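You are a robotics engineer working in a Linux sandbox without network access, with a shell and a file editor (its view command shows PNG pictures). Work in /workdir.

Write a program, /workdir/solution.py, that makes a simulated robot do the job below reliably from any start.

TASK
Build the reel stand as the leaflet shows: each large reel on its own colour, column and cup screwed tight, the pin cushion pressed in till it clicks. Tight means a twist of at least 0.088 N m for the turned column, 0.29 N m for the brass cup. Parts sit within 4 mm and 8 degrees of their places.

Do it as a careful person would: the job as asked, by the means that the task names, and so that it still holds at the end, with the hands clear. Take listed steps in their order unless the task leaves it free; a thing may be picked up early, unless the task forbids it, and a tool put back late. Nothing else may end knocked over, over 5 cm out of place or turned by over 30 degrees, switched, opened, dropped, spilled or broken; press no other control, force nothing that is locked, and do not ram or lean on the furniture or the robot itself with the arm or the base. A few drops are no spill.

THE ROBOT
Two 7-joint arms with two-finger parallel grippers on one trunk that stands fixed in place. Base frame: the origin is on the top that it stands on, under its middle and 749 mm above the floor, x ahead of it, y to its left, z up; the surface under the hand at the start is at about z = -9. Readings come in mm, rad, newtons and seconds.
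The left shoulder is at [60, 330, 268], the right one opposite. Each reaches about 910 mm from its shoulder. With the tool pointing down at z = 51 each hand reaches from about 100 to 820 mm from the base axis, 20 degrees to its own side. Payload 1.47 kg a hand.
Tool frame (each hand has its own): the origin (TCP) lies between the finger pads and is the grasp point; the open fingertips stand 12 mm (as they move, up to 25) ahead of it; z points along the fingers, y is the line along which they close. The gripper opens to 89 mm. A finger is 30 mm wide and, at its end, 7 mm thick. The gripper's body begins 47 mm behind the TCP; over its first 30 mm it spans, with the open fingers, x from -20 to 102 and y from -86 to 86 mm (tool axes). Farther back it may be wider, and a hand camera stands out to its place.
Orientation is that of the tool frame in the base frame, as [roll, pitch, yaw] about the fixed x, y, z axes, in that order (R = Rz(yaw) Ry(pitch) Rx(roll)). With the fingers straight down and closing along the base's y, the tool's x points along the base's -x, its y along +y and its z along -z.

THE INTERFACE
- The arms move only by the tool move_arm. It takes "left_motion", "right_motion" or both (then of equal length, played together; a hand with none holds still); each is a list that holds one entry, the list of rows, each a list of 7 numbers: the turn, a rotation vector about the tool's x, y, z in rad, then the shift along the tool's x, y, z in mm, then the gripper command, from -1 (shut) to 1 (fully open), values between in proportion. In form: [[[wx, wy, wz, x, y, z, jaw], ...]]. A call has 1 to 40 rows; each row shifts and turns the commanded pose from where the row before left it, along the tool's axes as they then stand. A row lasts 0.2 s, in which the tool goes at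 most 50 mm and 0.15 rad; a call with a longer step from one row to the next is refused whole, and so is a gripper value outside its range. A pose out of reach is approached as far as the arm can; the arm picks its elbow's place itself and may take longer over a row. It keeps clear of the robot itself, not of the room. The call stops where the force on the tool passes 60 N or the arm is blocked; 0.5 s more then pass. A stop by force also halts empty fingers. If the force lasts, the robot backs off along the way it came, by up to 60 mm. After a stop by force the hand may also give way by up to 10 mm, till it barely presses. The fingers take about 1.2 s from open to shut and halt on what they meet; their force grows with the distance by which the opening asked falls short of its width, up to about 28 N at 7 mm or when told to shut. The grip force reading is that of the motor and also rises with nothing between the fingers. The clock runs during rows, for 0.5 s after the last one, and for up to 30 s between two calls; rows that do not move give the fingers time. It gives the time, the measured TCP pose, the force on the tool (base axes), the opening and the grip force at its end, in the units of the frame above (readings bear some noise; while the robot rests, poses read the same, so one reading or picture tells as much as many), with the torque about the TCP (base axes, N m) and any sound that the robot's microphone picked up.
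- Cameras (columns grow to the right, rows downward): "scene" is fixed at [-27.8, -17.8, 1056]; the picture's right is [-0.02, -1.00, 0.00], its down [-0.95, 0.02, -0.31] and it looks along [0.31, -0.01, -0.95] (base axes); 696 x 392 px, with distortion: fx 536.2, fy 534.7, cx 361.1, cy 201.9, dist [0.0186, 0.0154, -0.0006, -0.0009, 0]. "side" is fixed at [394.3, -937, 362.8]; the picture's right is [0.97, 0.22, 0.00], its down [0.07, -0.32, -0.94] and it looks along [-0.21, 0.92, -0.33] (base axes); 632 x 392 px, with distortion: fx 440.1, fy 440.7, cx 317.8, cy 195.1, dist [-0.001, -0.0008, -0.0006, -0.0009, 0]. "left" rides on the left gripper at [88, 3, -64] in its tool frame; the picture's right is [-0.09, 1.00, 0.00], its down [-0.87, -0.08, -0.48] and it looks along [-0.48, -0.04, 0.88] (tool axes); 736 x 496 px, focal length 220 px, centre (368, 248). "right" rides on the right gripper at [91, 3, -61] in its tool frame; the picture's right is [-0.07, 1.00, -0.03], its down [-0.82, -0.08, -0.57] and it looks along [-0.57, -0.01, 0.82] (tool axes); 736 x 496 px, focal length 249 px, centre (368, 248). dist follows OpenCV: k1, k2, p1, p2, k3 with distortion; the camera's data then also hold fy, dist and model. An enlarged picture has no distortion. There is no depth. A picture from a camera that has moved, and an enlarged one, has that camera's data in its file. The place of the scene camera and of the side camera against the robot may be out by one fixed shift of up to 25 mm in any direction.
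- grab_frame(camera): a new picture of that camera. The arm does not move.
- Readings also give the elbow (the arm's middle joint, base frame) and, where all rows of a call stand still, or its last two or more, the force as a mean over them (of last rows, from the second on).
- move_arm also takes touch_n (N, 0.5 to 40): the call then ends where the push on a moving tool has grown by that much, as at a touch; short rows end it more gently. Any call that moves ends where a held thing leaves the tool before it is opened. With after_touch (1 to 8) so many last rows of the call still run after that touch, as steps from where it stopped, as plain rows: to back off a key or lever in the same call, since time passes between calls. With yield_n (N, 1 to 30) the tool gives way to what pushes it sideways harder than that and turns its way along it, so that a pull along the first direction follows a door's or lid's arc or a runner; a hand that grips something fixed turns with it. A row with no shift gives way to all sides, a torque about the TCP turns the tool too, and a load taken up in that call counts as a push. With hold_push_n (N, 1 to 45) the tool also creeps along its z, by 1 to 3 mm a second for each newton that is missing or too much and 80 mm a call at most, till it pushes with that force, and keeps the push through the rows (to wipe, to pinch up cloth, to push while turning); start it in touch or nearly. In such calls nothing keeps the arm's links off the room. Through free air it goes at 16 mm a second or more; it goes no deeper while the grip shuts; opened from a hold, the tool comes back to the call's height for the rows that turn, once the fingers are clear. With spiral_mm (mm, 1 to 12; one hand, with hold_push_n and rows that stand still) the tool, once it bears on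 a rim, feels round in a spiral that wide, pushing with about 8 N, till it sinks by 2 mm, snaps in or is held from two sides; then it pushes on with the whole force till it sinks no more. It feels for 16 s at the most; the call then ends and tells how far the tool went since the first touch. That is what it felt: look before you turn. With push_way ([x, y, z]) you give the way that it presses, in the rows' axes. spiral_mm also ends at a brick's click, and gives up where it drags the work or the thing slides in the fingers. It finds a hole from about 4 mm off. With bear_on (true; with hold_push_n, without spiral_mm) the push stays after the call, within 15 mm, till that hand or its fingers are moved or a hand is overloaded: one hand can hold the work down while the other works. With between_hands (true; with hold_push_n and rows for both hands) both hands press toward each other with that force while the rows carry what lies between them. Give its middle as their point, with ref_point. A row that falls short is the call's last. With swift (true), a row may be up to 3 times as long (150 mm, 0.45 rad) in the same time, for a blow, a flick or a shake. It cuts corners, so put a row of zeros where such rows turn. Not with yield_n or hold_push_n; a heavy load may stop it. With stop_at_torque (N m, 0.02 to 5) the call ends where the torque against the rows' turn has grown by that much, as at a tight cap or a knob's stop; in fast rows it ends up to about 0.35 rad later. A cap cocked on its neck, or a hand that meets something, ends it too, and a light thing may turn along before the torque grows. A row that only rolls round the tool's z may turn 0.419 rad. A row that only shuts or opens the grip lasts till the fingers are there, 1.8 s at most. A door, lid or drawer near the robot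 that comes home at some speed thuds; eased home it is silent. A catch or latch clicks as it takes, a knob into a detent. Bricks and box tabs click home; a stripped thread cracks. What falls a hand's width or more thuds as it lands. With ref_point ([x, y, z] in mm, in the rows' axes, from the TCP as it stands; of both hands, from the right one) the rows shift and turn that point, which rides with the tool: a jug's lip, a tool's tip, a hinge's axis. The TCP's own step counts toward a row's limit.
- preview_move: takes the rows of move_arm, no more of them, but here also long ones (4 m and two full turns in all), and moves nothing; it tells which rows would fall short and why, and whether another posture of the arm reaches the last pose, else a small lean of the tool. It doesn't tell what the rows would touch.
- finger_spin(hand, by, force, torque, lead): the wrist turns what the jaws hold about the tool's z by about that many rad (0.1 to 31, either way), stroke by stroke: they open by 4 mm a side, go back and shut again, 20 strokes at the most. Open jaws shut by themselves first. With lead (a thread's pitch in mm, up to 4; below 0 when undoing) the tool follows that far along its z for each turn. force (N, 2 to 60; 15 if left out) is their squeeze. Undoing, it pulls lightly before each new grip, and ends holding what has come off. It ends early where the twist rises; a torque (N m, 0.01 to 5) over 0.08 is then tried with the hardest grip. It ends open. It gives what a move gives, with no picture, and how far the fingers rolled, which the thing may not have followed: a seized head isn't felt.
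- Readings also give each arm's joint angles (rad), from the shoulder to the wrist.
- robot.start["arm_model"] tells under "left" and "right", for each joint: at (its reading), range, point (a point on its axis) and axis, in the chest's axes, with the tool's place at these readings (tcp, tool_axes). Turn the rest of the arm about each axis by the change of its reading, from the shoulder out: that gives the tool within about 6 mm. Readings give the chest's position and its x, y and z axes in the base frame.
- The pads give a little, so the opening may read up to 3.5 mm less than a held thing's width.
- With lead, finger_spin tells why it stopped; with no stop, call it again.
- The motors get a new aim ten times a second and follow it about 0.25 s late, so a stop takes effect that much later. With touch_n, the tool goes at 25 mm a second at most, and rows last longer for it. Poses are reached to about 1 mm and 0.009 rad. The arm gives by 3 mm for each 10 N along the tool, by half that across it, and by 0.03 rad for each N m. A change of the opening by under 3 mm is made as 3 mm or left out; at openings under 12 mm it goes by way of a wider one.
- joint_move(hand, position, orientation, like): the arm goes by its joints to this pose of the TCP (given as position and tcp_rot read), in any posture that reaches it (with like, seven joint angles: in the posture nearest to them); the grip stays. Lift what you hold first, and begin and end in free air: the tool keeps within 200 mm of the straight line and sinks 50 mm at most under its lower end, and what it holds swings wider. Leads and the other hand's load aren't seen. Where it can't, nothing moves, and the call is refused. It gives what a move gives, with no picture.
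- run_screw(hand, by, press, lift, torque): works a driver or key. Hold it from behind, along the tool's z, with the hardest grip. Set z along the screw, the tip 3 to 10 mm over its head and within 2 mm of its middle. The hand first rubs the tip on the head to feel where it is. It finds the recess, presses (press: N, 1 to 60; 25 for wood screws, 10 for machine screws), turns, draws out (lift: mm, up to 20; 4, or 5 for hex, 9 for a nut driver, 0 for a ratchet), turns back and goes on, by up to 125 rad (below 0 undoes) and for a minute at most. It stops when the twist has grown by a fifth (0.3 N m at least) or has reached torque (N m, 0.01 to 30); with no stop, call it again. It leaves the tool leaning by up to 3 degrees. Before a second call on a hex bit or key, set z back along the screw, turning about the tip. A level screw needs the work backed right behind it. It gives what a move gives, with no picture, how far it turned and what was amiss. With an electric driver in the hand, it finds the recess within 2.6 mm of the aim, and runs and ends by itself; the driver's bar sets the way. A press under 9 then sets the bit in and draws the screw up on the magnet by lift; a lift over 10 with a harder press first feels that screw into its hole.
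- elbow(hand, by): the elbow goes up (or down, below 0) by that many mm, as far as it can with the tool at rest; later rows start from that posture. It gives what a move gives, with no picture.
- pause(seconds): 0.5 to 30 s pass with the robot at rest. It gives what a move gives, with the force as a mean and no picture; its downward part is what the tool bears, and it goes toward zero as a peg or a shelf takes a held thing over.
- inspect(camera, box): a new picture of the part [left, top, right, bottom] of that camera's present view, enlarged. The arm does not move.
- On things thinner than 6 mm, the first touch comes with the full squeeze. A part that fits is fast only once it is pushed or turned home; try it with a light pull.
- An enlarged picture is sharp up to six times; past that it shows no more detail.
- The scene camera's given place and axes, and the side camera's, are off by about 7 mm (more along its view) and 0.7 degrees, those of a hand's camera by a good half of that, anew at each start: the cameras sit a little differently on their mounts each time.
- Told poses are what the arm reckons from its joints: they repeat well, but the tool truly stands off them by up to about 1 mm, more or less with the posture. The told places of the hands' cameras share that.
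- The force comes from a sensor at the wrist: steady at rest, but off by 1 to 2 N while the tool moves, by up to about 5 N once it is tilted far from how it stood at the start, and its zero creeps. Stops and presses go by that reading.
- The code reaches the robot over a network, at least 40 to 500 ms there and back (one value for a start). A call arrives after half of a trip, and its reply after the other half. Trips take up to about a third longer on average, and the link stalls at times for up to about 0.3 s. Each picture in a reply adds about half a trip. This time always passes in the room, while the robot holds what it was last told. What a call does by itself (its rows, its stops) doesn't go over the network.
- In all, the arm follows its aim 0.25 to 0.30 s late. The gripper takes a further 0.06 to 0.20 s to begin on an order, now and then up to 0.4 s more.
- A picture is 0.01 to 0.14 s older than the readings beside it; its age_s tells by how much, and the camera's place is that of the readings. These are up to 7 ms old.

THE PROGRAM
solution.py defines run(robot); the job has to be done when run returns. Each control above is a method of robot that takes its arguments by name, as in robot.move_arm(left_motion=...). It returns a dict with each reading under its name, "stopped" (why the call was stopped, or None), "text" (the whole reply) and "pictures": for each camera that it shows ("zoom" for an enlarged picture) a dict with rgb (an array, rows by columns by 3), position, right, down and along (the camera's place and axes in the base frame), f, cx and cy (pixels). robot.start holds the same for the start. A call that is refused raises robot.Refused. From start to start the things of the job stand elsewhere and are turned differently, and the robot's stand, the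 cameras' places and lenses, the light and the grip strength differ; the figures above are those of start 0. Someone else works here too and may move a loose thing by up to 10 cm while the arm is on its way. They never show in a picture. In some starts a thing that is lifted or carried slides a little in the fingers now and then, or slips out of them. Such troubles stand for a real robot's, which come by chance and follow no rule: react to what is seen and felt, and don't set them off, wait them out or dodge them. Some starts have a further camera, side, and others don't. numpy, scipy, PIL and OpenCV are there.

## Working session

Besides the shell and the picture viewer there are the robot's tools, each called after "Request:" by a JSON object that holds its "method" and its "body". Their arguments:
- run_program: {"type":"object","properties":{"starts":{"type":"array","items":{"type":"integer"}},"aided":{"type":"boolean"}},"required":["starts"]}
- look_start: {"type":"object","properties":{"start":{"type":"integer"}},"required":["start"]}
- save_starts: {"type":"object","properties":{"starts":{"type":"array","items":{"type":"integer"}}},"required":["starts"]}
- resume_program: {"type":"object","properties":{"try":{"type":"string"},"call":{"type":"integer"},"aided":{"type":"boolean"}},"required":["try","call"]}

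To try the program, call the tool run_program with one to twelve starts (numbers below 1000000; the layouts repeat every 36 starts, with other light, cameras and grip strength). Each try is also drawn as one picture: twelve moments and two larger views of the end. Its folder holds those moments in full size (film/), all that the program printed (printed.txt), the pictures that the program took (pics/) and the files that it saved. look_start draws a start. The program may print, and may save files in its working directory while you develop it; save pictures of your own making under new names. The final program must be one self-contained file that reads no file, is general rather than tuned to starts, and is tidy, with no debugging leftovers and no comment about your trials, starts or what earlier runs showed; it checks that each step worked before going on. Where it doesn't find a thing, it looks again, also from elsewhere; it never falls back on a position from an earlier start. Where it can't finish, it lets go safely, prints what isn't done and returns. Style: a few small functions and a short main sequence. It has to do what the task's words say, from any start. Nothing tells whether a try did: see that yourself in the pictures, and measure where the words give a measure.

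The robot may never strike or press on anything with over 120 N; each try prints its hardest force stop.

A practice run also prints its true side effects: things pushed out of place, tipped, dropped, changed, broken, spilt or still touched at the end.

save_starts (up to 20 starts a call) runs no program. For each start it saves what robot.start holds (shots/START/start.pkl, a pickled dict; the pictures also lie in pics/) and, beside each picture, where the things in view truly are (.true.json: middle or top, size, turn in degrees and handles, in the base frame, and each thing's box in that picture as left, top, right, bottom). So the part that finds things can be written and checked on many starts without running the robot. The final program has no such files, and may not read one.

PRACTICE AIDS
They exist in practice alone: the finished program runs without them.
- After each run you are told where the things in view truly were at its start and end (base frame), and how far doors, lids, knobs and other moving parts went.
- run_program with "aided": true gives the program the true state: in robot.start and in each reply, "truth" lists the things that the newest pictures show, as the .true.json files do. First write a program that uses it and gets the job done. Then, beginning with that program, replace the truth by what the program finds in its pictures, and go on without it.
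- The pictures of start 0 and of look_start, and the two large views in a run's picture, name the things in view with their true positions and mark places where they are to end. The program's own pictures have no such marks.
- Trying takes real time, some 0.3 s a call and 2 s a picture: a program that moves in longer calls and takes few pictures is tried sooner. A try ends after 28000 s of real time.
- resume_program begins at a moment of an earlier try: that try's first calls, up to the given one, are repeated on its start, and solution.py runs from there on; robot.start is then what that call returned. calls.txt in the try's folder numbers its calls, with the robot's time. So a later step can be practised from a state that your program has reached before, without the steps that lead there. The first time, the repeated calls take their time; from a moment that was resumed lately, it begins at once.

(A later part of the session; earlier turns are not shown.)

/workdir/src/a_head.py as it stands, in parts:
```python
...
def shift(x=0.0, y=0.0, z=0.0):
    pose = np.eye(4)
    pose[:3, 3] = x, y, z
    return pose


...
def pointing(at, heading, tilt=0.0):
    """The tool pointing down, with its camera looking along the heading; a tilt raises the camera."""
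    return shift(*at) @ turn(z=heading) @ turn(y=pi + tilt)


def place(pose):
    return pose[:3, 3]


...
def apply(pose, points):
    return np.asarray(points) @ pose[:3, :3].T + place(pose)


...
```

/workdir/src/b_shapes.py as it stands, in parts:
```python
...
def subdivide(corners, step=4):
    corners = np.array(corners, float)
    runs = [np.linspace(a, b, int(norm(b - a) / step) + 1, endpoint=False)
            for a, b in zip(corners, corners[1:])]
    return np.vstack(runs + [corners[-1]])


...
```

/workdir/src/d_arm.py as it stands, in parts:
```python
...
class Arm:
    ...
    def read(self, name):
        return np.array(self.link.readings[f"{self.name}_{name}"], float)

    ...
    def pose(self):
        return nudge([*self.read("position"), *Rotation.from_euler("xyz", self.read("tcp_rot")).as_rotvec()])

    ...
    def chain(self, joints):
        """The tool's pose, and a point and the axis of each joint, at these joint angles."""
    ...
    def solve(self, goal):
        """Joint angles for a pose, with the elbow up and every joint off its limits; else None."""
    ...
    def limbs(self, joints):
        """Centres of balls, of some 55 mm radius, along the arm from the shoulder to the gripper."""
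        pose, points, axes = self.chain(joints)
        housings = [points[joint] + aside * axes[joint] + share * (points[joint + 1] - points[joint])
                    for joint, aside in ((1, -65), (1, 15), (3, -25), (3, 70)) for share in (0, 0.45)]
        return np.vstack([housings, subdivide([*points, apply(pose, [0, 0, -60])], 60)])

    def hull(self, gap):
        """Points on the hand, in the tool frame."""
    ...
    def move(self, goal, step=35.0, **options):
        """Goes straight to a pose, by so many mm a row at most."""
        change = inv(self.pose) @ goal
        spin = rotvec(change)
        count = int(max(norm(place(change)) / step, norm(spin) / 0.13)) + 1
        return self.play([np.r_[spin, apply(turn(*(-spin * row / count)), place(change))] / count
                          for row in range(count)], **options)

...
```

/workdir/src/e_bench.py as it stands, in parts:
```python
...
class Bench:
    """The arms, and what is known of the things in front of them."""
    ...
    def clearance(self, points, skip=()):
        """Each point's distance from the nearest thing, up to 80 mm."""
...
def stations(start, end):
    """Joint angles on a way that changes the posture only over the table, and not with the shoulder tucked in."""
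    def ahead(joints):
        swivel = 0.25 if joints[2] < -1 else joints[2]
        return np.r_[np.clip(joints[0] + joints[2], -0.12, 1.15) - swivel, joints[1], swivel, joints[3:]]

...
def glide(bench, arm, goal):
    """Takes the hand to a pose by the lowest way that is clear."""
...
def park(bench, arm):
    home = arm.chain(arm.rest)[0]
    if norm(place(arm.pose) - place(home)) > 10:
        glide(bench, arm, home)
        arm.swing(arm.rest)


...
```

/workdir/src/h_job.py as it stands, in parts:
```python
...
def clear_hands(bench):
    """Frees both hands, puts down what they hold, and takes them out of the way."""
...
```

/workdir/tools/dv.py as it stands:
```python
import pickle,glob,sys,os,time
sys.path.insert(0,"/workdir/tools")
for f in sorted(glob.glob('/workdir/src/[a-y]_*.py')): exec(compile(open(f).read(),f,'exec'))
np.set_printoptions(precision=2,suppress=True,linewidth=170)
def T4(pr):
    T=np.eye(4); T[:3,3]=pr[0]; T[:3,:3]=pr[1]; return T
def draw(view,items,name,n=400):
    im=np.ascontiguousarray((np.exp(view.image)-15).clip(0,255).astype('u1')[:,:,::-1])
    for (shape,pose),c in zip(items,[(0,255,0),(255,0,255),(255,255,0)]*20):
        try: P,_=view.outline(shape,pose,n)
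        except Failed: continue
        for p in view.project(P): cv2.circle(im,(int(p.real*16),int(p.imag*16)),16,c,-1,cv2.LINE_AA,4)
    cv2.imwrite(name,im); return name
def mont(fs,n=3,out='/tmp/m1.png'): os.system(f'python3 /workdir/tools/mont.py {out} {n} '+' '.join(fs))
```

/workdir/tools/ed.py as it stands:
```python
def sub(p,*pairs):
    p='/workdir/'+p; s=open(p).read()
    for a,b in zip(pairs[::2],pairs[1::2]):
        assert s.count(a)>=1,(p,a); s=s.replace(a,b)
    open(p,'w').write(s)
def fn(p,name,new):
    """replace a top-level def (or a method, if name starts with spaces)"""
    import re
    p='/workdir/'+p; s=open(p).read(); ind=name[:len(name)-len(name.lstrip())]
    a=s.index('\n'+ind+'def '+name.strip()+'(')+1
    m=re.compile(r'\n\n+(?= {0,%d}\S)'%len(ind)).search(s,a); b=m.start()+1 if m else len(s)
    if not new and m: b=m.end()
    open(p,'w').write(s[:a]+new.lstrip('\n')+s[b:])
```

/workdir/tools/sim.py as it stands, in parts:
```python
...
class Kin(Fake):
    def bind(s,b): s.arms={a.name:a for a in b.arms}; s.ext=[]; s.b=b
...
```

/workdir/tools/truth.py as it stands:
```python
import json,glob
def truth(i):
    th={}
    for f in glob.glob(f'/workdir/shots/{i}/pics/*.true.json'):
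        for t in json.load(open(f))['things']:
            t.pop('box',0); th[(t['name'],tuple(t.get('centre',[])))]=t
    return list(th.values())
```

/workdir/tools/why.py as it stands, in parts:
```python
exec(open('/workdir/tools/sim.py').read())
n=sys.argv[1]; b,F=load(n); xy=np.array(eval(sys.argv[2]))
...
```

```bash
cd /workdir && cat src/g_handle.py src/h_job.py
```

```text
# ---------------------------------------------------------------- handling

LEANS = (0, -0.15, 0.15, -0.3, 0.3, -0.45, -0.6, 0.6, -0.8)
FOOT_LEANS = (-pi / 2, pi / 2, pi)


def grasp(part, lean, past=10):
    """The tool's pose on a part, and the part's width there.

    `lean` is the angle from straight above the upright part; leaning fingertips have their middle
    so far `past` its axis. From a right angle on, they keep to the foot and leave the top to the other hand.
    """
    if abs(lean) < 1:
        tool = shift(z=part.waist) @ turn(y=pi + lean) @ shift(past * np.clip(lean / 0.3, -1, 1), 0, -TIP)
        return tool, part.width(part.waist, part.height)
    edge = part.waist - 4
    width = part.width(edge - 30, edge)
    if lean == pi:
        return shift(z=edge - TIP), width
    return shift(z=edge - 15) @ turn(y=pi + lean) @ shift(z=min(9, width / 2 - 0.8) - TIP), width


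def placings(bench, arm, part, hold, width):
    """The ways to bring a held part to its seat, as (effort, arm, the tool's pose)."""
    tools = [bench.seat(part) @ turn(z=spin) @ inv(hold) for spin in around(4 if part.name == "tier" else 20)]
    return [(effort(bench, arm, tool, width + PLAY, part), arm, tool) for tool in tools]


def onward_effort(bench, arm, part, lean, past):
    """What it takes to get a part from this grasp to its seat, if need be by setting it down between."""
    tool, width = grasp(part, lean, past)
    if lean in FOOT_LEANS:
        return 60 if lean == pi / 2 else 20
    return 12 * abs(lean) + 5 - past / 2 + min(25, *(cost for cost, *_ in placings(bench, arm, part, inv(tool), width)))


def side_grasps(bench, arm, part):
    """The ways to take a part by its sides, as (effort, arm, the tool's pose, width, lean)."""
    level = 0 if part.pose[2, 2] > 0.99 else bearing(part.pose[2])  # a spin with both fingers at one height
    for lean, past in (*product(LEANS + FOOT_LEANS, [10]), *product((-0.3, -0.45, -0.6), (0, -8))):
        tool, width = grasp(part, lean, past)
        tools = [part.pose @ turn(z=level + spin) @ tool for spin in around(24)]
        costs = [effort(bench, arm, tool, width + PLAY, part) + 40 * abs(tool[2, 1]) for tool in tools]
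        if min(costs) < np.inf:
            onward = onward_effort(bench, arm, part, lean, past)
            yield from ((cost + onward, arm, tool, width, lean) for cost, tool in zip(costs, tools))


def odd_grasps(bench, arm, part):
    """Further ways to take a part, by an end or by both, which only serve to get it out of a tight spot."""
    points = apply(part.pose, surface(part.shape.bodies[0][1]).reshape(-1, 3))
    deep = min(7, part.middle[2] - points[:, 2].min() - 1)
    spins = around(4) if abs(part.pose[2, 2]) < 0.2 else around(2) + pi / 2
    for spin, aside, tilt, roll in product(spins, np.linspace(-0.45, 0.45, 7), (0, -0.3, 0.3, -0.6), (0, -0.25, 0.25)):
        tips = pointing(part.middle, bearing(part.pose[:, 2]) + spin) @ shift(aside * part.height, 0, deep)
        tool = shift(z=10 * abs(tilt)) @ tips @ turn(roll, tilt) @ shift(z=-TIP)
        x, y, z = apply(inv(tool), points).T
        width, inner = (2 * y[(abs(x) < 15 - rim) & (z < TIP - rim / 3)].max(initial=0) for rim in (-2, 4))
        if width - 0.3 < inner and 0 < width < 70:
            cost = effort(bench, arm, tool, width + PLAY, part)
            yield cost + 20 * abs(aside) + 10 * norm([tilt, roll]), arm, tool, width, None


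def take(arm, goal, width):
    """Feels its way to a pose with open fingers, and shuts them on something of this width."""
    arm.grip(width + PLAY)
    for step in (5, 2):
        arm.move(goal, step, touch_n=5)
        if norm(place(goal) - place(arm.pose)) > 3:
            raise Failed("the fingers were held up on their way")
    arm.grip(0)
    if abs(arm.read("opening") - width) > 2 + 0.08 * width:
        arm.grip(width + PLAY)
        raise Failed("the fingers did not get hold")


def release(arm):
    if arm.load:
        arm.load.pose = arm.pose @ arm.hold
    arm.load = None
    arm.grip(arm.read("opening") + PLAY)


def hover_to_take(bench, part):
    """Brings a hand over a part. Gives the arm, the tool's pose, the width and the lean of the grasp."""
    def options(kind):
        return [option for arm in bench.arms for option in kind(bench, arm, part)]

    try:
        return hover(bench, options(side_grasps), f"the {part.name}")
    except OutOfReach:
        return hover(bench, options(odd_grasps), f"the {part.name}")


def pick_up(bench, part):
    """Lifts a part. Gives the arm that has it and the lean of its grasp."""
    bench.misses.append(part.middle)
    arm, tool, width, lean = hover_to_take(bench, part)
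    tool = inv(part.pose) @ tool
    part.pose = part.lay = locate(bench, arm, part)
    take(arm, part.pose @ tool, width)
    bench.misses.pop()
    hold = inv(arm.pose) @ part.pose
    arm.load, arm.hold, part.pose = part, shift(y=-part.middle_at(hold)[1]) @ hold, None
    arm.move(HOVER @ arm.pose, 12)
    return arm, lean


def hand_over(bench, giver, lean):
    """Passes a part that is held by its foot to the other hand, which takes it by the top."""
    part, taker, tilt = giver.load, bench.other(giver), abs(lean) / 2
    travel(bench, giver, pointing((320, 0, 170 + 80 * tilt), giver.side * pi / 2, tilt) @ turn(z=pi))
    tool, width = grasp(part, 0)
    goal = min((giver.pose @ giver.hold @ turn(z=spin) @ tool for spin in around(360)), key=lambda goal: goal[2, 0])
    glide(bench, taker, shift(y=taker.side * 80) @ goal @ shift(z=-70))
    taker.move(goal @ shift(z=-70))
    take(taker, goal, width)
    release(giver)
    taker.load, taker.hold, part.pose = part, inv(tool), None
    giver.move(giver.pose @ shift(z=-50))
    giver.move(shift(y=giver.side * 100) @ giver.pose)
    return taker


def set_down(bench, arm):
    """Puts the held part on a free spot within easy reach: upright if it is held by the top, else as it lay."""
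    part, gap = arm.load, arm.read("opening") + PLAY
    rest = np.eye(4) if arm.hold[2, 2] < -0.65 else part.lay
    points = apply(rest, part.shape.rims())
    tool = shift(*-points.mean(0)[:2], -points[:, 2].min()) @ rest @ inv(arm.hold)
    spots = box((180, 440), (-300, 300), (bench.table, bench.table), 12)[::2]
    room = np.minimum(bench.clearance(spots) - np.ptp(points, axis=0)[:2].max() / 2, 45)
    handy = np.min([norm(spots[:, :2] - each.model["point"][0, :2], axis=1) for each in bench.arms], 0)
    costs = -room - 0.2 * handy.clip(0, 300) + 0.02 * norm(spots - place(arm.pose), axis=1)
    goals = [(costs[index], shift(*spots[index]) @ turn(z=spin) @ tool)
             for index in np.argsort(costs)[:100:10] for spin in around(8) if room[index] > 0]
    _, goal = hover(bench, [(cost + effort(bench, arm, goal, gap), arm, goal) for cost, goal in goals], "a free spot")
    arm.move(shift(z=-8) @ goal, 2, touch_n=3)
    release(arm)
    part.pose = goal @ arm.hold
    arm.move(HOVER @ arm.pose, 12)


def make_room(bench, part):
    """Moves away the loose part that crowds this one most."""
    others = [other for other in bench.loose if other is not part and other.pose is not None]
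    for other in sorted(others, key=lambda other: norm(other.middle - part.middle))[:1]:
        if norm(other.middle - part.middle) < 50 + part.height / 2 and other.name != "pin":
            set_down(bench, pick_up(bench, other)[0])


def clear_round_stand(bench):
    """Moves away the loose parts that the stand would hem in by the time they are needed."""
    for index, part in enumerate(bench.loose):
        if index and part.pose is not None and norm(part.middle - place(bench.base.pose)) < 200:
            later = copy(bench)
            later.built = bench.built + [replace(each, pose=bench.seat(each)) for each in bench.loose[:index]]
            later.loose = bench.loose[index:]
            if not any(cost < 18 for arm in bench.arms for cost, *_ in side_grasps(later, arm, part)):
                set_down(bench, pick_up(bench, part)[0])


def fetch(bench, part):
    """Gets a part into a hand that can bring it to its seat."""
    if bench.missed(part.middle):
        make_room(bench, part)
    for _ in range(3):
        arm, lean = pick_up(bench, part)
        if lean in (-pi / 2, pi):
            arm = hand_over(bench, arm, lean)
        if lean is not None and min(cost for cost, *_ in placings(bench, arm, part, arm.hold, arm.read("opening"))) < 25:
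            return arm
        set_down(bench, arm)
    raise Failed(f"no hand can bring the {part.name} to its place")


def look_at_stand(bench, arm, part):
    host = bench.host(part)
    bench.set_stand(host, locate(bench, arm, host))


def check_hold(bench, arm):
    """Looks how the part sits between the fingers, and allows for it if it has slid."""
    part, expected = arm.load, arm.pose @ arm.hold
    view, pivot = arm.look(part.shape, expected, 12, past_load=False), arm.pose @ shift(z=12)
    view.screens = bench.screens(place(expected), part)
    pose = sweep(view, part.shape, expected, pivot, (5, 0, 6, 0, 0.15, 0))
    pose, quality = fit(view, part.shape, pose, pivot, (1, 0.3, 1, 0, 0.03, 0))
    if quality > 0.8:
        arm.hold = inv(arm.pose) @ pose


def insert(bench, arm):
    """Lowers the held part onto its seat. If it stays high, the hand looks again and feels round for the hole."""
    def goal():
        return bench.seat(part) @ spin @ inv(arm.hold)

    def short():
        return arm.pose[2, 3] - goal()[2, 3] > part.proud + 3

    part = arm.load
    _, tool = hover(bench, placings(bench, arm, part, arm.hold, arm.read("opening")), f"the {part.name}'s place")
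    spin = inv(bench.seat(part)) @ tool @ arm.hold
    for force, rows, feel in ((8, 12, {}), (15, 3, {"spiral_mm": 4})):
        look_at_stand(bench, arm, part)
        for above, step in ((part.depth + 12, 4), (part.depth + 5, 4), (-6, 1.5)):
            if arm.move(shift(z=above) @ goal(), step, touch_n=5):
                break
        if short():
            arm.press(force, rows, **feel)
        if short():
            check_hold(bench, arm)
        if not short():
            release(arm)
        arm.move(HOVER @ arm.pose, 12)
        if not arm.load:
            return
    raise Failed(f"the {part.name} does not go home")


def check_seated(bench, arm, part):
    look_at_stand(bench, arm, part)
    seat, slack = bench.seat(part), 2 if "reel" in part.name else 1
    view = arm.look(part.shape, seat, 18)
    view.screens = bench.screens(place(seat), part)
    pose = sweep(view, part.shape, seat, seat, (slack, slack, 8, 0, 0, 0))
    pose, quality = fit(view, part.shape, pose, seat, (0.3, 0.3, 2, 0, 0, 0.05))
    if quality < 0.5 or norm(place(pose) - place(seat)) > 5:
        raise Failed(f"the {part.name} is not seen in its place")


# ---------------------------------------------------------------- fastening

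TWISTS = {"column": (0.088, 0.2), "cup": (0.29, 0.44)}  # N m: what counts as tight, and what is aimed at


def reach_over(bench, part, tool, gap):
    """Brings the handier arm straight over a part on the stand. Gives it and its pose down on the part."""
    options = [(arm, pointing(place(bench.seat(part) @ tool), arm.outward(place(bench.base.pose)) + pi))
               for arm in bench.arms]
    arm, goal = hover(bench, [(effort(bench, arm, goal, gap, part) + norm(place(arm.pose - goal)) / 100, arm, goal)
                              for arm, goal in options], f"the {part.name}")
    look_at_stand(bench, arm, part)
    return arm, shift(*place(bench.seat(part) @ tool) - place(goal)) @ goal


def stroke(arm, zero, aim):
    """Turns the gripped part on till the wrist or the thread is at its end. Gives the most twist that it bore.

    The push keeps the base from turning along.
    """
    twists = [0.05]  # so that it begins slowly
    while arm.roll_left() > 0.2 and max(twists) < aim and not max(twists[-6:]) < max(twists) > aim / 2:
        force, spin = (8, 0.02) if max(twists[-2:]) > 0.04 else (4, 0.15)
        arm.press(force, 2, spin)
        twists.append(arm.read("ft_torque")[2] - zero)
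    return max(twists)


def screw(bench, part, tight, aim):
    tool, width = grasp(part, 0)
    arm, goal = reach_over(bench, part, shift(z=part.proud) @ tool, width + PLAY)
    arm.grip(width + PLAY)
    for _ in range(8):
        back = arm.roll_left() - 5.5
        arm.play([[0, 0, back / 16, 0, 0, 0]] * 16 + [[0] * 6] * 5)
        zero = arm.read("ft_torque")[2]
        take(arm, pointing(place(goal), bearing(-arm.pose[:, 0])), width)
        twist = stroke(arm, zero, aim)
        goal = arm.pose
        arm.grip(width + PLAY)
        if twist > tight + 0.04:
            arm.move(HOVER @ arm.pose, 12)
            return arm
    raise Failed(f"the {part.name} does not get tight")


def nip_up(bench):
    """Work on the tier can ease the column's thread; a twist on the cup's rim draws it tight again."""
    cup = next(thing for thing in bench.built if thing.name == "cup")
    screw(bench, replace(cup, waist=0.7 * cup.height, proud=0), *TWISTS["column"])


def press_home(bench, part, told):
    """Presses on the part with shut fingers, harder each time, till it has clicked."""
    def clicked():
        return any("snap" in text or "click" in text for text in bench.link.told[told:])

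    arm, goal = reach_over(bench, part, shift(z=part.height + TIP), 0)
    arm.grip(0)
    for force in (25, 45, 45):
        arm.move(shift(z=-4) @ goal, 3, touch_n=4)
        arm.press(force, 12)
        arm.move(HOVER @ goal, 12)
        if clicked():
            return arm
    raise Failed(f"the {part.name} does not click")


# ---------------------------------------------------------------- the job

def clear_hands(bench):
    """Frees both hands, puts down what they hold, and takes them out of the way."""
    for arm in bench.arms:
        if arm.load is None or arm.read("opening") < 2:
            arm.load = None
            release(arm)
    for arm in sorted(bench.arms, key=lambda arm: (bool(arm.load), arm.side * arm.pose[1, 3])):
        if arm.pose[2, 3] < 400:
            arm.move(HOVER @ arm.pose if arm.pose[2, 2] < -0.8 else arm.pose @ shift(z=-70), 12)
        if arm.load:
            set_down(bench, arm)
        park(bench, arm)


def add_part(bench, part):
    """Puts the next part on the stand; after a mishap it takes stock and tries again."""
    told, bench.misses, bench.tried = len(bench.link.told), [], []
    for attempt in range(7):
        try:
            if attempt or part.pose is None:
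                clear_hands(bench)
                survey(bench)
            if part.pose is None:
                raise Failed(f"the {part.name} is not to be seen")
            if norm(place(part.pose) - place(bench.seat(part))) > 8:
                if part.name == "column" and attempt < 3:
                    clear_round_stand(bench)
                if part.host == "cup":
                    nip_up(bench)
                arm = fetch(bench, part)
                insert(bench, arm)
            else:
                arm, _ = reach_over(bench, part, shift(z=130), 0)
            if part.name in TWISTS:
                arm = screw(bench, part, *TWISTS[part.name])
            elif part.proud:
                arm = press_home(bench, part, told)
            return check_seated(bench, arm, part)
        except Failed as mishap:
            print(f"{part.name}: {mishap}")
    raise Failed(f"the {part.name} could not be fitted")


def review(bench):
    """Looks at the small reels once more; any that has come off is to be fitted anew."""
    for part in [part for part in bench.built if part.name == "small reel"]:
        try:
            check_seated(bench, reach_over(bench, part, shift(z=100), 0)[0], part)
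        except Failed:
            bench.built.remove(part)
            bench.loose.append(replace(part, pose=None))


def build(bench):
    while bench.loose:
        add_part(bench, bench.loose[0])
        bench.tick_off()


def run(robot):
    bench = Bench(robot)
    try:
        for arm in bench.arms:
            arm.move(shift(min(0, 420 - arm.pose[0, 3]), 0, max(0, 300 - arm.pose[2, 3])) @ arm.pose)
        build(bench)
        review(bench)
        build(bench)
        print("The reel stand is built.")
    except Failed as reason:
        print(f"Stopped, as {reason}. Not done: {', '.join(part.name for part in bench.loose)}.")
    try:
        clear_hands(bench)
    except Failed as reason:
        print(f"The hands could not be cleared: {reason}.")
```

```bash
cd /workdir && cat src/a_head.py src/b_shapes.py src/c_vision.py
```

```text
"""Builds the reel stand with two arms, guided by the hand cameras and the wrist sensors.

Lengths are in mm, angles in rad; a pose is a 4 x 4 matrix in the base frame.
"""
from contextlib import suppress
from copy import copy
from dataclasses import dataclass, replace
from itertools import product

import cv2
import numpy as np
from numpy import pi
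from numpy.linalg import inv, norm
from scipy.optimize import least_squares, linear_sum_assignment
from scipy.spatial.distance import cdist
from scipy.spatial.transform import Rotation


class Failed(Exception):
    """A step did not work out."""


class OutOfReach(Failed):
    """A move cannot be made; nothing has been disturbed."""


# ---------------------------------------------------------------- poses

def shift(x=0.0, y=0.0, z=0.0):
    pose = np.eye(4)
    pose[:3, 3] = x, y, z
    return pose


def turn(x=0.0, y=0.0, z=0.0):
    pose = np.eye(4)
    pose[:3, :3] = Rotation.from_rotvec([x, y, z]).as_matrix()
    return pose


def nudge(six):
    return shift(*six[:3]) @ turn(*six[3:])


def pivoted(pose, pivot, change):
    return pivot @ change @ inv(pivot) @ pose


def pointing(at, heading, tilt=0.0):
    """The tool pointing down, with its camera looking along the heading; a tilt raises the camera."""
    return shift(*at) @ turn(z=heading) @ turn(y=pi + tilt)


def place(pose):
    return pose[:3, 3]


def rotvec(pose):
    return Rotation.from_matrix(pose[:3, :3]).as_rotvec()


def apply(pose, points):
    return np.asarray(points) @ pose[:3, :3].T + place(pose)


def unit(vectors):
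    return vectors / (norm(vectors, axis=-1, keepdims=True) + 1e-9)


def wrap(angle):
    return (angle + pi) % (2 * pi) - pi


def bearing(vector):
    return np.arctan2(vector[1], vector[0])


def around(count, span=2 * pi):
    return np.arange(count) * span / count


def circle(count, radius=1.0):
    angles = around(count)
    return radius * np.c_[np.cos(angles), np.sin(angles), 0 * angles]


def box(xs, ys, zs, step):
    return np.array(list(product(*(np.linspace(a, b, int((b - a) / step) + 2) for a, b in (xs, ys, zs)))))


# ---------------------------------------------------------------- shapes

@dataclass
class Shape:
    """Turned bodies, further visible edges, and discs (x, y, z, radius) that fill the volume."""
    bodies: tuple = ()
    edges: tuple = ()
    discs: tuple = ()

    def __add__(self, other):
        return Shape(self.bodies + other.bodies, self.edges + other.edges, self.discs + other.discs)

    def moved(self, to=(0, 0, 0), scale=1.0):
        return Shape(tuple((at * scale + to, profile * scale) for at, profile in self.bodies),
                     tuple(edge * scale + to for edge in self.edges),
                     tuple(np.multiply(disc, scale) + [*to, 0] for disc in self.discs))

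    def posts(self, pose):
        """Upright cylinders (x, y, top, radius) that cover the shape at this pose."""
        discs = np.array(self.discs, float)
        posts = np.c_[apply(pose, discs[:, :3]), discs[:, 3]]
        posts[:, 2] += discs[:, 3] * norm(pose[:2, 2])
        return posts

    def rims(self, margin=0):
        return np.vstack([circle(12, radius + margin) + [x, y, z] for x, y, z, radius in self.discs])


def subdivide(corners, step=4):
    corners = np.array(corners, float)
    runs = [np.linspace(a, b, int(norm(b - a) / step) + 1, endpoint=False)
            for a, b in zip(corners, corners[1:])]
    return np.vstack(runs + [corners[-1]])


def turned(*profile):
    """A body of revolution, given as (radius, height) from the foot up."""
    closed = np.vstack([(0, profile[0][1]), subdivide(profile), (0, profile[-1][1])])
    return Shape(bodies=((np.zeros(3), closed),), discs=tuple((0, 0, z, r) for r, z in subdivide(profile, 10)))


def line(*corners):
    points = subdivide(corners)
    return Shape(edges=(np.stack([points[:-1], points[1:]], 1),))


def rings(height, *radii):
    return sum((line(*(circle(48, r) + [0, 0, height])[np.arange(-1, 48)]) for r in radii), Shape())


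def copies(shape, places):
    return sum((shape.moved(at) for at in places), Shape())


def surface(profile):
    return profile[:, :1, None] * circle(48) + profile[:, 1:, None] * [0, 0, 1]


def silhouette(profile, eye):
    """The edges of a turned body's mesh that lie between faces toward and away from the eye."""
    mesh = surface(profile)
    beside = np.roll(mesh, 1, 1)
    facing = (np.cross(mesh[1:] - beside[:-1], beside[1:] - mesh[:-1]) * (eye - mesh[1:])).sum(-1) > 0
    along = np.stack([mesh[:-1], mesh[1:]], 2)[facing != np.roll(facing, -1, 1)]
    across = np.stack([mesh, beside], 2)[1:-1][facing[1:] != facing[:-1]]
    return np.vstack([along, across])


def hidden(shape, points, eye):
    """Tests each line of sight where it crosses a body's sections, and where it comes nearest to its axis."""
    rays, covered = unit(eye - points), np.zeros(len(points), bool)
    for at, profile in shape.bodies:
        starts, (radii, heights) = points - at, profile.T
        lengths = (heights - starts[:, 2:]) / (rays[:, 2:] + 1e-9)
        crossings = starts[:, None, :2] + lengths[..., None] * rays[:, None, :2]
        covered |= ((lengths > 0.7) & (norm(crossings, axis=2) < radii - 0.25)).any(1)
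        nearest = -(starts * rays)[:, :2].sum(1) / (1 + 1e-9 - rays[:, 2] ** 2)
        x, y, z = (starts + np.maximum(nearest, 1)[:, None] * rays).T
        covered |= np.hypot(x, y) < np.interp(z, heights, radii, 0, 0) - 0.25
    return covered


def outline(shape, pose, eye, count):
    """Points and tangents, spread over the edges of the shape that are seen from the eye."""
    eye = apply(inv(pose), eye)
    edges = np.vstack([*shape.edges, *(silhouette(profile, eye - at) + at for at, profile in shape.bodies)])
    edges = edges[~hidden(shape, edges.mean(1), eye)]
    lengths = np.cumsum(np.minimum(norm(edges[:, 1] - edges[:, 0], axis=1), 4))
    edges = apply(pose, edges[np.searchsorted(lengths, around(count, lengths[-1]))])
    return edges.mean(1), unit(edges[:, 1] - edges[:, 0])


def reel(radius, height, label, bore):
    thread = 0.95 * radius
    return (turned((radius, 0), (radius, 3.5), (thread, 3.5), (thread, height - 3.5),
                   (radius, height - 3.5), (radius, height))
            + rings(0, radius, label, bore) + rings(3.5, thread)
            + rings(height, radius, label, bore) + rings(height - 3.5, thread))


SPOTS = circle(5, 60) + [0, 0, 18]
HOLES = circle(4, 44) + [0, 0, 15]
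SLOTS = np.array([[x, 0, 5] for x in (-54, -18, 18, 54)])
BASE = (turned((90, 0), (90, 16), (88, 18))
        + copies(rings(0.3, 22.5) + turned((3.5, 0), (3.5, 34), (2.4, 36)), SPOTS))
COLUMN = (turned((15, 0), (15, 16), (11.5, 25), (12.3, 46), (11.8, 54), (10.3, 63), (15, 68), (15, 72),
                 (3.8, 72), (3.8, 108), (2.5, 110)) + rings(0, 15, 4) + rings(72, 15))
LARGE = reel(17, 44, 14.45, 5.9)
SMALL = reel(12.5, 30, 10.6, 5.55)
TIER = (turned((61, 0), (61, 13.5), (59.5, 15), (14, 15), (14, 27), (13, 28)) + rings(28, 4.35)
        + copies(rings(0, 3.7, 6.8), HOLES))
CUP = turned((11, 0), (11, 2), (8.8, 10), (11, 19), (22, 19), (22, 30)) + rings(30, 22, 13.3) + rings(0, 11, 4)
PIN = turned((2.5, 0), (3.4, 2.4), (3.4, 41.6), (2.5, 44)) + rings(0, 2.5) + rings(44, 2.5)
CUSHION = (turned((12.5, 0), (12.5, 8), (19, 9), (21.5, 14), (21.3, 20.5), (18, 26), (13, 29), (5, 30))
           + rings(0, 12.5))
BLOCK = (copies(turned((20, 0), (20, 20)), [(x, 0, 0) for x in range(-50, 51, 10)])
         + Shape(discs=tuple((x, y, 20, 8) for x in (-64, 64) for y in (-14, 14))))
FULL_BLOCK = (line((-70, -20, 20), (70, -20, 20), (70, 20, 20), (-70, 20, 20), (-70, -20, 20))
              + copies(turned((3.4, 15), (3.4, 41.6), (2.5, 44)), SLOTS))
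LEAFLET = (line((100, -208, 173), (0, -208, 2), (0, 208, 2), (100, 208, 173))
           + line((47, -200, 82), (47, 200, 82)) + line((4, 0, 9), (47, 0, 82))
           + copies(line((47, 0, 82), (100, 0, 173)), [(0, y, 0) for y in (-100, 0, 100)])
           + Shape(discs=tuple((x, y, 2, 22) for x in range(20, 171, 30) for y in range(-189, 190, 27))))
ROBOT_FEET = (turned((57, 0), (57, 55), (38, 60), (38, 150))
              + copies(turned((64, 0), (64, 12), (50, 25), (50, 330)) + Shape(discs=((0, 0, 330, 70),))
                       + Shape(discs=tuple((x, y, 0, 20) for x in range(-60, 61, 20) for y in (-45, 0, 45))),
                       [(60, 330, 0), (60, -330, 0)]))


# ---------------------------------------------------------------- seeing

class View:
    """A hand camera's picture. `mount` is that camera's correction, shared by all its views."""

    def __init__(self, picture, mount):
        self.image = np.log(picture["rgb"].astype(np.float32) + 15)
        self.size = complex(*self.image.shape[1::-1])
        self.focal, self.centre = picture["f"], complex(picture["cx"] - 0.5, picture["cy"] - 0.5)
        self.told = shift(*picture["position"])
        self.told[:3, :3] = np.transpose([picture[axis] for axis in ("right", "down", "along")])
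        self.mount, self.fields = mount, {}
        self.hand, self.screens = [], []  # shapes with their poses, which may hide what is looked for

    @property
    def pose(self):
        return self.told @ self.mount

    def project(self, points):
        """Pixels as complex numbers, column + 1j * row."""
        x, y, z = np.moveaxis(apply(inv(self.pose), points), -1, 0)
        return self.centre + self.focal * (x + 1j * y) / np.maximum(z, 1)

    def border(self, pixels):
        rest = self.size - 1 - 1j - pixels
        return np.minimum(np.minimum(pixels.real, pixels.imag), np.minimum(rest.real, rest.imag))

    def colours(self, pixels, blur=0.7):
        return cv2.remap(cv2.GaussianBlur(self.image, (0, 0), blur), np.float32(pixels.real),
                         np.float32(pixels.imag), cv2.INTER_CUBIC, borderMode=cv2.BORDER_REPLICATE)

    def edges(self, shrink):
        if shrink not in self.fields:
            self.fields[shrink] = edge_field(cv2.resize(self.image, None, None, shrink, shrink, cv2.INTER_AREA))
        return self.fields[shrink]

    def outline(self, shape, pose, count):
        eye = place(self.pose)
        points, tangents = outline(shape, pose, eye, count)
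        seen = self.border(self.project(points)) > 3
        for screen, at in self.hand + self.screens:
            seen &= ~hidden(screen, apply(inv(at), points), apply(inv(at), eye))
        return points[seen], tangents[seen]


def edge_field(image):
    """Sharp edges as complex numbers of twice their normal's angle; soft shading is left out."""
    dx, dy = np.gradient(cv2.GaussianBlur(image, (0, 0), 0.5), axis=(0, 1))
    slopes = ((dx + 1j * dy) ** 2).sum(2)
    steep = np.sqrt(abs(slopes))
    sharp = np.maximum(steep - 0.85 * cv2.GaussianBlur(steep, (0, 0), 2.5), 0)
    return slopes / (abs(slopes) + 1e-9) * sharp / (sharp + 0.04)


class Chart:
    """The directions of the edges in some views, laid out on level planes over a part of the table."""

    def __init__(self, views, low, high, step):
        self.views, self.step, self.planes = views, step, {}
        self.cells = np.moveaxis(np.mgrid[low[0]:high[0]:step, low[1]:high[1]:step], 0, -1)
        self.shape = self.cells.shape[:2]
        self.spare = self.shape[1] * int(180 / step)

    def covered(self, posts):
        mask = np.zeros(self.shape, np.uint8)
        for x, y, _, radius in np.rint((posts - [*self.cells[0, 0], 0, 0]) / self.step).astype(int).tolist():
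            cv2.circle(mask, (y, x), radius, 1, -1)
        return mask > 0

    def plane(self, z):
        if z not in self.planes:
            points = np.insert(self.cells, 2, z, axis=2)
            total, weights = 0, 0.01
            for view in self.views:
                pixels, rays = view.project(points), place(view.pose) - points
                weight = np.clip(view.border(pixels) / 8, 0, 1) * unit(rays)[..., 2] ** 6
                image = view.colours(pixels, 0.4 * self.step * view.focal / max(rays[0, 0, 2], 50))
                total += weight * edge_field(image)
                weights += weight
            field = np.pad((total / weights).ravel(), self.spare)
            self.planes[z] = np.float32([field.real, field.imag])
        return self.planes[z]

    def match(self, points, tangents):
        """For each cell, how well the edges agree with an outline that is shifted there."""
        wanted = -np.exp(2j * bearing(tangents.T))
        wanted -= 0.8 * wanted.mean()  # grain that runs all one way earns little
        score = np.zeros(self.shape, np.float32).ravel()
        for (x, y, z), way in zip(np.rint(points / [self.step, self.step, 3]).astype(int), wanted / abs(wanted).sum()):
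            first = self.spare + x * self.shape[1] + y
            score += np.float32([way.real, way.imag]) @ self.plane(3 * z)[:, first:first + score.size]
        return score.reshape(self.shape)


def nearest_edges(view, points, tangents, reach):
    """Searches across an outline for edges: their pixels, the normals (in mm a pixel), their strengths."""
    pixels = view.project(points)
    along = view.project(points + 0.1 * tangents) - pixels
    along /= abs(along) + 1e-12
    per_mm = view.focal / apply(inv(view.pose), points)[:, 2].mean()
    half = int(2 * reach * per_mm) + 6
    steps = np.arange(-half, half + 1) / 2
    lines = pixels[:, None] + 1j * along[:, None] * steps
    left, right = (view.colours(lines + side * along[:, None], 1.2) for side in (-1, 1))
    across = norm((left + right)[:, 4:] - (left + right)[:, :-4], axis=2) / 2
    strength = across / (across + 0.06 + norm(left - right, axis=2)[:, 2:-2])
    peaks = (across[:, 1:-1] >= across[:, 2:]) & (across[:, 1:-1] >= across[:, :-2])
    strength, steps = strength[:, 1:-1] * peaks, steps[3:-3]
    strength *= 1 - 0.4 * (steps / steps[0]) ** 2
    return pixels + 1j * along * steps[strength.argmax(1)], 1j * along / per_mm, strength.max(1)


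def fit(view, shape, guess, pivot, slack, reach=1.5):
    """Draws a shape onto the picture's edges. Gives its pose and the share of its outline that is there.

    `slack` tells how far the pose may differ from the guess along and about the pivot's axes.
    """
    def posed(change):
        return pivoted(guess, pivot, nudge(change * slack))

    def misses(change):
        offsets = view.project(apply(posed(change), points)) - pixels
        return np.r_[np.arctan(3 * (offsets * normals.conj()).real / width) * strength, change]

    best = np.zeros(6)
    for width in np.geomspace(reach, 0.5, 5):
        points, tangents = view.outline(shape, posed(best), 300)
        if len(points) < 20:
            return guess, 0.0
        pixels, normals, strength = nearest_edges(view, points, tangents, width)
        points = apply(inv(posed(best)), points)
        best = least_squares(misses, best, method="lm", max_nfev=100).x
    return posed(best), np.sum(strength > 0.4) / (len(strength) + 10)


def sweep(view, shape, guess, pivot, spans):
    """Of a grid of poses around the guess, the one whose outline agrees best with the picture."""
    points, tangents = view.outline(shape, guess, 160)
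    if len(points) < 10:
        return guess
    shrink = np.clip(round(norm(place(view.pose) - place(pivot)) / view.focal / 0.7, 1), 0.2, 1)
    field = view.edges(shrink)
    wanted = np.exp(2j * np.angle(view.project(points + 0.1 * tangents) - view.project(points)))
    wanted -= 0.5 * wanted.mean()
    points = apply(inv(pivot), points)
    steps = np.repeat([1.0, 1.5 / norm(points, axis=1).max()], 3)
    grids = [step * np.arange(-int(span / step), int(span / step) + 1) for span, step in zip(spans, steps)]
    shifts, results = np.array(list(product(*grids[:3]))), []
    for angles in product(*grids[3:]):
        pixels = (view.project(apply(pivot, apply(turn(*angles), points) + shifts[:, None])) + 0.5 + 0.5j) * shrink
        cells = np.ravel_multi_index((pixels.imag.astype(int), pixels.real.astype(int)), field.shape, "clip")
        scores = (field.take(cells) * wanted).real.mean(1)
        results.append((scores.max() - 0.02 * norm(angles), *shifts[scores.argmax()], *angles))
    return pivoted(guess, pivot, nudge(max(results)[1:]))


def search(chart, shape, rests, allowed=True, count=1):
    """The best few places on a chart for a shape in one of its resting poses, as (score, pose)."""
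    best = np.zeros(chart.shape, np.float32)
    which = np.zeros(best.shape, int)
    for index, rest in enumerate(rests):
        points, tangents = outline(shape, rest, (0.1, 0, 3000), 120)
        level = abs(tangents[:, 2]) < 0.9
        score = chart.match(points[level], tangents[level]) * allowed
        which[score > best] = index
        best = np.maximum(best, score)
    found = []
    for _ in range(count):
        cell = np.unravel_index(best.argmax(), best.shape)
        found.append((best[cell], shift(*chart.cells[cell]) @ rests[which[cell]]))
        best[norm(chart.cells - chart.cells[cell], axis=2) < 18] = 0
    return found


def search_sizes(chart, shape, rests, scales, allowed=True):
    """The best place for a shape of unknown size, as (score, pose, scale)."""
    return max(((*search(chart, shape.moved(scale=scale), rests, allowed)[0], scale) for scale in scales),
               key=lambda found: found[0])


def facing(views, point):
    """The few views that show a point best."""
    showing = [view for view in views if view.border(view.project(point)) > 15]
    return sorted(showing, key=lambda view: norm(place(view.pose) - point))[:3]


def hue(views, points):
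    """Red and blue against green at some points, with each picture's colour cast taken out."""
    colours = [np.median(view.colours(view.project(points[None]))[0], 0) - np.median(view.image, (0, 1))
               for view in facing(views, points.mean(0))]
    red, green, blue = np.mean(colours, 0)
    return np.array([red - green, blue - green])
```

Request:
{"method": "save_starts", "body": {"starts": [248,213]}}

```text
shots/248: start.pkl, pics/000_scene.true.json, pics/000_right.true.json, pics/000_left.true.json, pics/000_side.true.json
shots/213: start.pkl, pics/000_scene.true.json, pics/000_right.true.json, pics/000_left.true.json, pics/000_side.true.json
```

```bash
cd /workdir && cat tools/off.py; cat > /tmp/t1.py <<'E'
import sys; sys.argv=['x']
exec(open('/workdir/tools/sim.py').read())
for n in (248,213,0,3,11):
    F=Kin(n); b=Bench(F); F.bind(b)
    for a in b.arms:
        j=a.solve(pointing((330,a.side*345,400),pi,0))
        way=subdivide(stations(a.rest,j),0.15)
        print(n,a.name,a.chest, np.round(j,2),[int(abs(a.limbs(q)[:,1]).max()+55) for q in way[::2]], int(abs(a.limbs(j)[:,1]).max()+55))
E
python3 /tmp/t1.py
```

```text
# offline bench from saved survey data
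exec(open('/workdir/tools/dv.py').read())
from truth import truth
KEY={'tier':'tier','block':'block','cup':'cup','large reel':'large','small reel':'small','cushion':'cushion','column':'column','pin':'brass pin'}
def mkview(d):
    v=View.__new__(View); v.__dict__.update(d); v.image=np.float32(v.image); v.screens=[]; v.fields={}; v.hand=[(Shape(*s),p) for s,p in d.get('hand',[])]; return v
def mkbench(D):
    b=Bench.__new__(Bench); b.base,b.block=Thing('base',BASE,pose=D['base']),Thing('block',BLOCK); b.leaflet=Thing('leaflet',LEAFLET,pose=D.get('leaflet')); b.feet=Thing('robot',ROBOT_FEET,pose=np.eye(4))
    b.scale=D['scale']; b.built=[b.base]; b.misses=[]; b.surveys=int(os.environ.get("SV",2)); b.loose=parts_list(); b.resize(); return b
class Fake:
    Refused=KeyError
    def __init__(s,n): s.start=pickle.load(open(f'/workdir/shots/{n%36}/start.pkl','rb'))
    def grab_frame(s,camera): return s.start
def fullbench(D,n,key='found'):
    b=Bench(Fake(n)); b.base.pose=D['base']; b.leaflet.pose=D['leaflet']; b.scale=D['scale']; b.resize(); b.surveys=2
    for _ in range(D['built']-1): b.tick_off()
    for t,p in zip([b.block]+b.loose,D[key]): t.pose=p
    return b
248 left [ -0.1  -0.  268.2] [-0.25 -0.66  0.12  2.12  0.07  1.68 -0.15] [455, 455, 455, 455, 455, 454, 454, 454, 454, 454, 450, 444, 439, 435, 433, 433] 433
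248 right [ -0.1  -0.  268.2] [-0.25 -0.66  0.12  2.12  0.07  1.68 -0.15] [450, 449, 449, 449, 449, 448, 447] 447
213 left [  0.1   0.1 267.9] [-0.25 -0.66  0.12  2.12  0.07  1.69 -0.15] [455, 455, 455, 455, 455, 455, 455, 455, 455, 455, 450, 444, 439, 435, 433, 433] 433
213 right [  0.1   0.1 267.9] [-0.25 -0.66  0.12  2.12  0.07  1.69 -0.15] [449, 449, 449, 449, 449, 448, 447] 447
0 left [  0.1  -0.2 268. ] [-0.25 -0.66  0.12  2.12  0.07  1.69 -0.15] [454, 454, 454, 454, 454, 454, 454, 454, 454, 454, 450, 443, 439, 435, 433, 433] 433
0 right [  0.1  -0.2 268. ] [-0.25 -0.66  0.12  2.12  0.07  1.69 -0.15] [450, 450, 450, 449, 449, 448, 448] 448
3 left [  0.   -0.  268.1] [-0.25 -0.66  0.12  2.12  0.07  1.69 -0.15] [454, 454, 454, 454, 454, 454, 454, 455, 455, 455, 450, 444, 439, 435, 433, 433] 433
3 right [  0.   -0.  268.1] [-0.25 -0.66  0.12  2.12  0.07  1.68 -0.15] [450, 449, 449, 449, 449, 448, 447] 447
11 left [ -0.1   0.  268. ] [-0.25 -0.66  0.12  2.12  0.07  1.69 -0.15] [454, 454, 454, 454, 454, 454, 454, 455, 455, 455, 450, 444, 439, 435, 433, 433] 433
11 right [ -0.1   0.  268. ] [-0.25 -0.66  0.12  2.12  0.07  1.69 -0.15] [450, 449, 449, 449, 449, 448, 447] 447
```

```bash
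cd /workdir && cut -c1-260 runs/035_start248/calls.txt | head -24; head -12 runs/035_start248/log.txt; tools/lg 213 'PART' 30
```

```text
1 0.2 s grab_frame
2 0.6 s grab_frame
3 1.9 s move_arm
4 3.0 s move_arm
5 4.0 s move_arm
6 5.0 s move_arm
7 7.0 s move_arm
8 10.9 s joint_move
9 12.2 s joint_move
10 13.2 s move_arm
11 16.2 s joint_move
12 18.2 s move_arm
13 21.9 s joint_move
14 23.1 s joint_move
15 24.1 s move_arm
16 25.2 s joint_move
17 26.2 s move_arm
18 27.3 s move_arm
19 28.3 s move_arm
20 29.3 s move_arm
21 30.3 s move_arm
22 31.3 s move_arm
23 32.4 s move_arm
24 33.4 s move_arm
4 PART column t 3.0 cpu 0
16   done clear_hands
17 FAILED in glide the hand has no clear way left [330. 345. 400.] [-0.  0. -1.]
17 FAILED in overlook the hand has no clear way q 0.00
17 FAILED in survey the hand has no clear way q 0.00
19   done clear_hands
20 FAILED in glide the hand has no clear way left [320.7 316.5 400. ] [-0.  0. -1.]
20 FAILED in overlook the hand has no clear way q 0.00
20 FAILED in survey the hand has no clear way q 0.00
22   done clear_hands
23 FAILED in glide the hand has no clear way left [305.7 327.4 400. ] [-0.  0. -1.]
23 FAILED in overlook the hand has no clear way q 0.00
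4 PART column t 2.6 cpu 0
16   done clear_hands
102 calibrated s 177.0 [271.5 -73.2  -1.1   0.    0.  169.4] mount [-4.3  7.9  6.   0.1  0.2 -0. ] [-1.5  3.5 -5.3  0.1 -0.2  0. ] res [4.2 7.7] views 14.0
102    hues [1.4 0.2 0.7 0.6 0.6] next [6.1 5.7 5.6 7.2 5.8]
102 survey base [270.9 -74.  169.3] block [ 414 -299    9]; colum [429 -11  14]T89; large [338 144  21]; large [325 241  21]; large [ 273 -381   21]; large [ 431 -143   21]; large [220 173  
106 FAILED in glide the hand has no clear way left [445.8 -11.4  99.1] [-0.  0. -1.]
109   hover the column right [445.8 -11.4  29.1] tilt 0.00 rank 1 cost 21.6 of 5 (-1.5707963267948966,)
110 FAILED in locate the column is not where it was seen q 0.05
117   done clear_hands
118 FAILED in glide the hand has no clear way left [320.7 316.5 400. ] [-0.  0. -1.]
118 FAILED in overlook the hand has no clear way q 0.05
118 FAILED in survey the hand has no clear way q 0.05
120   done clear_hands
121 FAILED in glide the hand has no clear way left [305.7 327.4 400. ] [-0.  0. -1.]
121 FAILED in overlook the hand has no clear way q 0.05
121 FAILED in survey the hand has no clear way q 0.05
123   done clear_hands
124 FAILED in glide the hand has no clear way left [305.7 327.4 400. ] [-0.  0. -1.]
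124 FAILED in overlook the hand has no clear way q 0.05
124 FAILED in survey the hand has no clear way q 0.05
126   done clear_hands
127 FAILED in glide the hand has no clear way left [320.7 316.5 400. ] [-0.  0. -1.]
127 FAILED in overlook the hand has no clear way q 0.05
127 FAILED in survey the hand has no clear way q 0.05
129   done clear_hands
130 FAILED in glide the hand has no clear way left [300. 345. 400.] [-0.  0. -1.]
130 FAILED in overlook the hand has no clear way q 0.05
130 FAILED in survey the hand has no clear way q 0.05
132   done clear_hands
133 FAILED in glide the hand has no clear way left [320.7 316.5 400. ] [-0.  0. -1.]
```

```bash
cd /workdir && cat tools/mk && cat > dev/diag.py <<'E'

def run(robot):
    b = Bench(robot)
    for a in b.arms:
        now = a.read('joint angles')
        j=a.solve(pointing((330,a.side*345,400),pi,0))
        way=subdivide(stations(now,j),0.15)
        print(a.name, now.round(3), place(a.pose), [int(abs(a.limbs(q)[:,1]).max()+55) for q in way[::2]])
        print([int(b.clearance(apply(a.chain(q)[0], a.hull(89))).min()) for q in way[::2]])
E
tools/mk dev/diag.py
```

```text
#!/bin/bash
cd /workdir; cat src/[a-y]_*.py "$@" > solution.py; cd /tmp && python3 -c "import sys; sys.path.insert(0,'/workdir'); import solution" ; wc -l /workdir/solution.py
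1396 /workdir/solution.py
```

Request:
{"method": "resume_program", "body": {"try": "035_start248", "call": 16}}

```text
start 248: the program ran to its end; ended at 26 s after 2 calls; force stops 0; side effects: none; picture: runs/037_start248/film.png
truly, at the start (base frame, mm): reel stand base middle [279.0, 170.0, 20.0], turned -7.0 degrees; large red reel middle [486.0, 315.0, 15.0], turned 3.0 degrees; large yellow reel middle [420.0, 149.0, 15.0], turned -117.0 degrees; large green reel middle [426.0, 295.0, 15.0], turned 15.0 degrees; large blue reel middle [398.0, 75.0, 15.0], turned 5.0 degrees; large pink reel middle [481.0, 69.0, 15.0], turned -82.0 degrees; upper tier middle [197.0, -52.0, 7.0], turned 85.0 degrees; brass pin middle [385.0, -38.0, 20.0], turned 39.0 degrees; small white reel middle [192.0, -202.0, 8.0], turned 166.0 degrees; brass pin middle [374.0, -72.0, 20.0], turned -22.0 degrees; small white reel middle [369.0, 310.0, 8.0], turned 109.0 degrees; brass pin middle [363.0, -106.0, 20.0], turned -141.0 degrees; small white reel middle [304.0, -182.0, 8.0], turned -131.0 degrees; brass pin middle [352.0, -140.0, 20.0], turned 16.0 degrees; small white reel middle [459.0, -43.0, 8.0], turned 119.0 degrees; turned column middle [273.0, 339.0, 8.0], turned 180.0 degrees
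truly, at the end (base frame, mm): reel stand base middle [279.0, 170.0, 20.0], turned -7.0 degrees; large red reel middle [486.0, 315.0, 15.0], turned 3.0 degrees; large yellow reel middle [420.0, 149.0, 15.0], turned -117.0 degrees; large green reel middle [426.0, 295.0, 15.0], turned 15.0 degrees; large blue reel middle [398.0, 75.0, 15.0], turned 5.0 degrees; large pink reel middle [481.0, 69.0, 15.0], turned -82.0 degrees; upper tier middle [197.0, -52.0, 7.0], turned 85.0 degrees; brass pin middle [385.0, -38.0, 20.0], turned 39.0 degrees; small white reel middle [192.0, -202.0, 8.0], turned 166.0 degrees; brass pin middle [374.0, -72.0, 20.0], turned -22.0 degrees; small white reel middle [369.0, 310.0, 8.0], turned 109.0 degrees; brass pin middle [363.0, -106.0, 20.0], turned -141.0 degrees; small white reel middle [304.0, -182.0, 8.0], turned -131.0 degrees; brass pin middle [352.0, -140.0, 20.0], turned 16.0 degrees; small white reel middle [459.0, -43.0, 8.0], turned 119.0 degrees; turned column middle [273.0, 339.0, 8.0], turned 180.0 degrees
left [ 6.300e-01 -5.000e-03 -6.280e-01  1.103e+00  0.000e+00  2.347e+00
 -2.000e-03] [379.7 330.1 527.9] [455, 468, 485, 491, 485, 470, 446, 433]
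[80, 80, 80, 80, 80, 80, 80, 80]
right [-1.100e-01  9.000e-03  1.130e-01  1.089e+00 -3.000e-03  2.358e+00
  2.000e-03] [ 380.7 -330.2  527.2] [449, 449, 449, 449, 448, 448, 448]
[80, 80, 80, 80, 80, 80, 80]
```

```bash
cd /workdir && python3 - <<'E'
exec(open('/workdir/tools/ed.py').read())
sub('src/e_bench.py', "swivel = 0.25 if joints[2] < -1 else joints[2]", "swivel = 0.25 if joints[2] < -0.2 and abs(joints[1]) < 0.15 else joints[2]")
E
cat > dev/diag.py <<'E'

def run(robot):
    np.set_printoptions(precision=2, suppress=True, linewidth=200)
    b = Bench(robot)
    for arm in b.arms:
        arm.move(shift(min(0, 420 - arm.pose[0, 3]), 0, max(0, 300 - arm.pose[2, 3])) @ arm.pose)
    clear_hands(b)
    a = b.arms[0]
    print(a.model['range'][[0,2]].ravel(), a.read('joint angles'))
    for t in (1.3, 1.7, 2.0, 2.3):
        a.rest[[0,2]] = t, -t
        glide(b, a, pointing((400,200,400),pi,0))
        park(b, a)
        print(t, a.read('joint angles')[:4], int(abs(a.limbs(a.rest)[:,1]).max()+55), a.limbs(a.rest)[:4,:2].ravel().round())
E
tools/mk dev/diag.py
```

```text
1401 /workdir/solution.py
```

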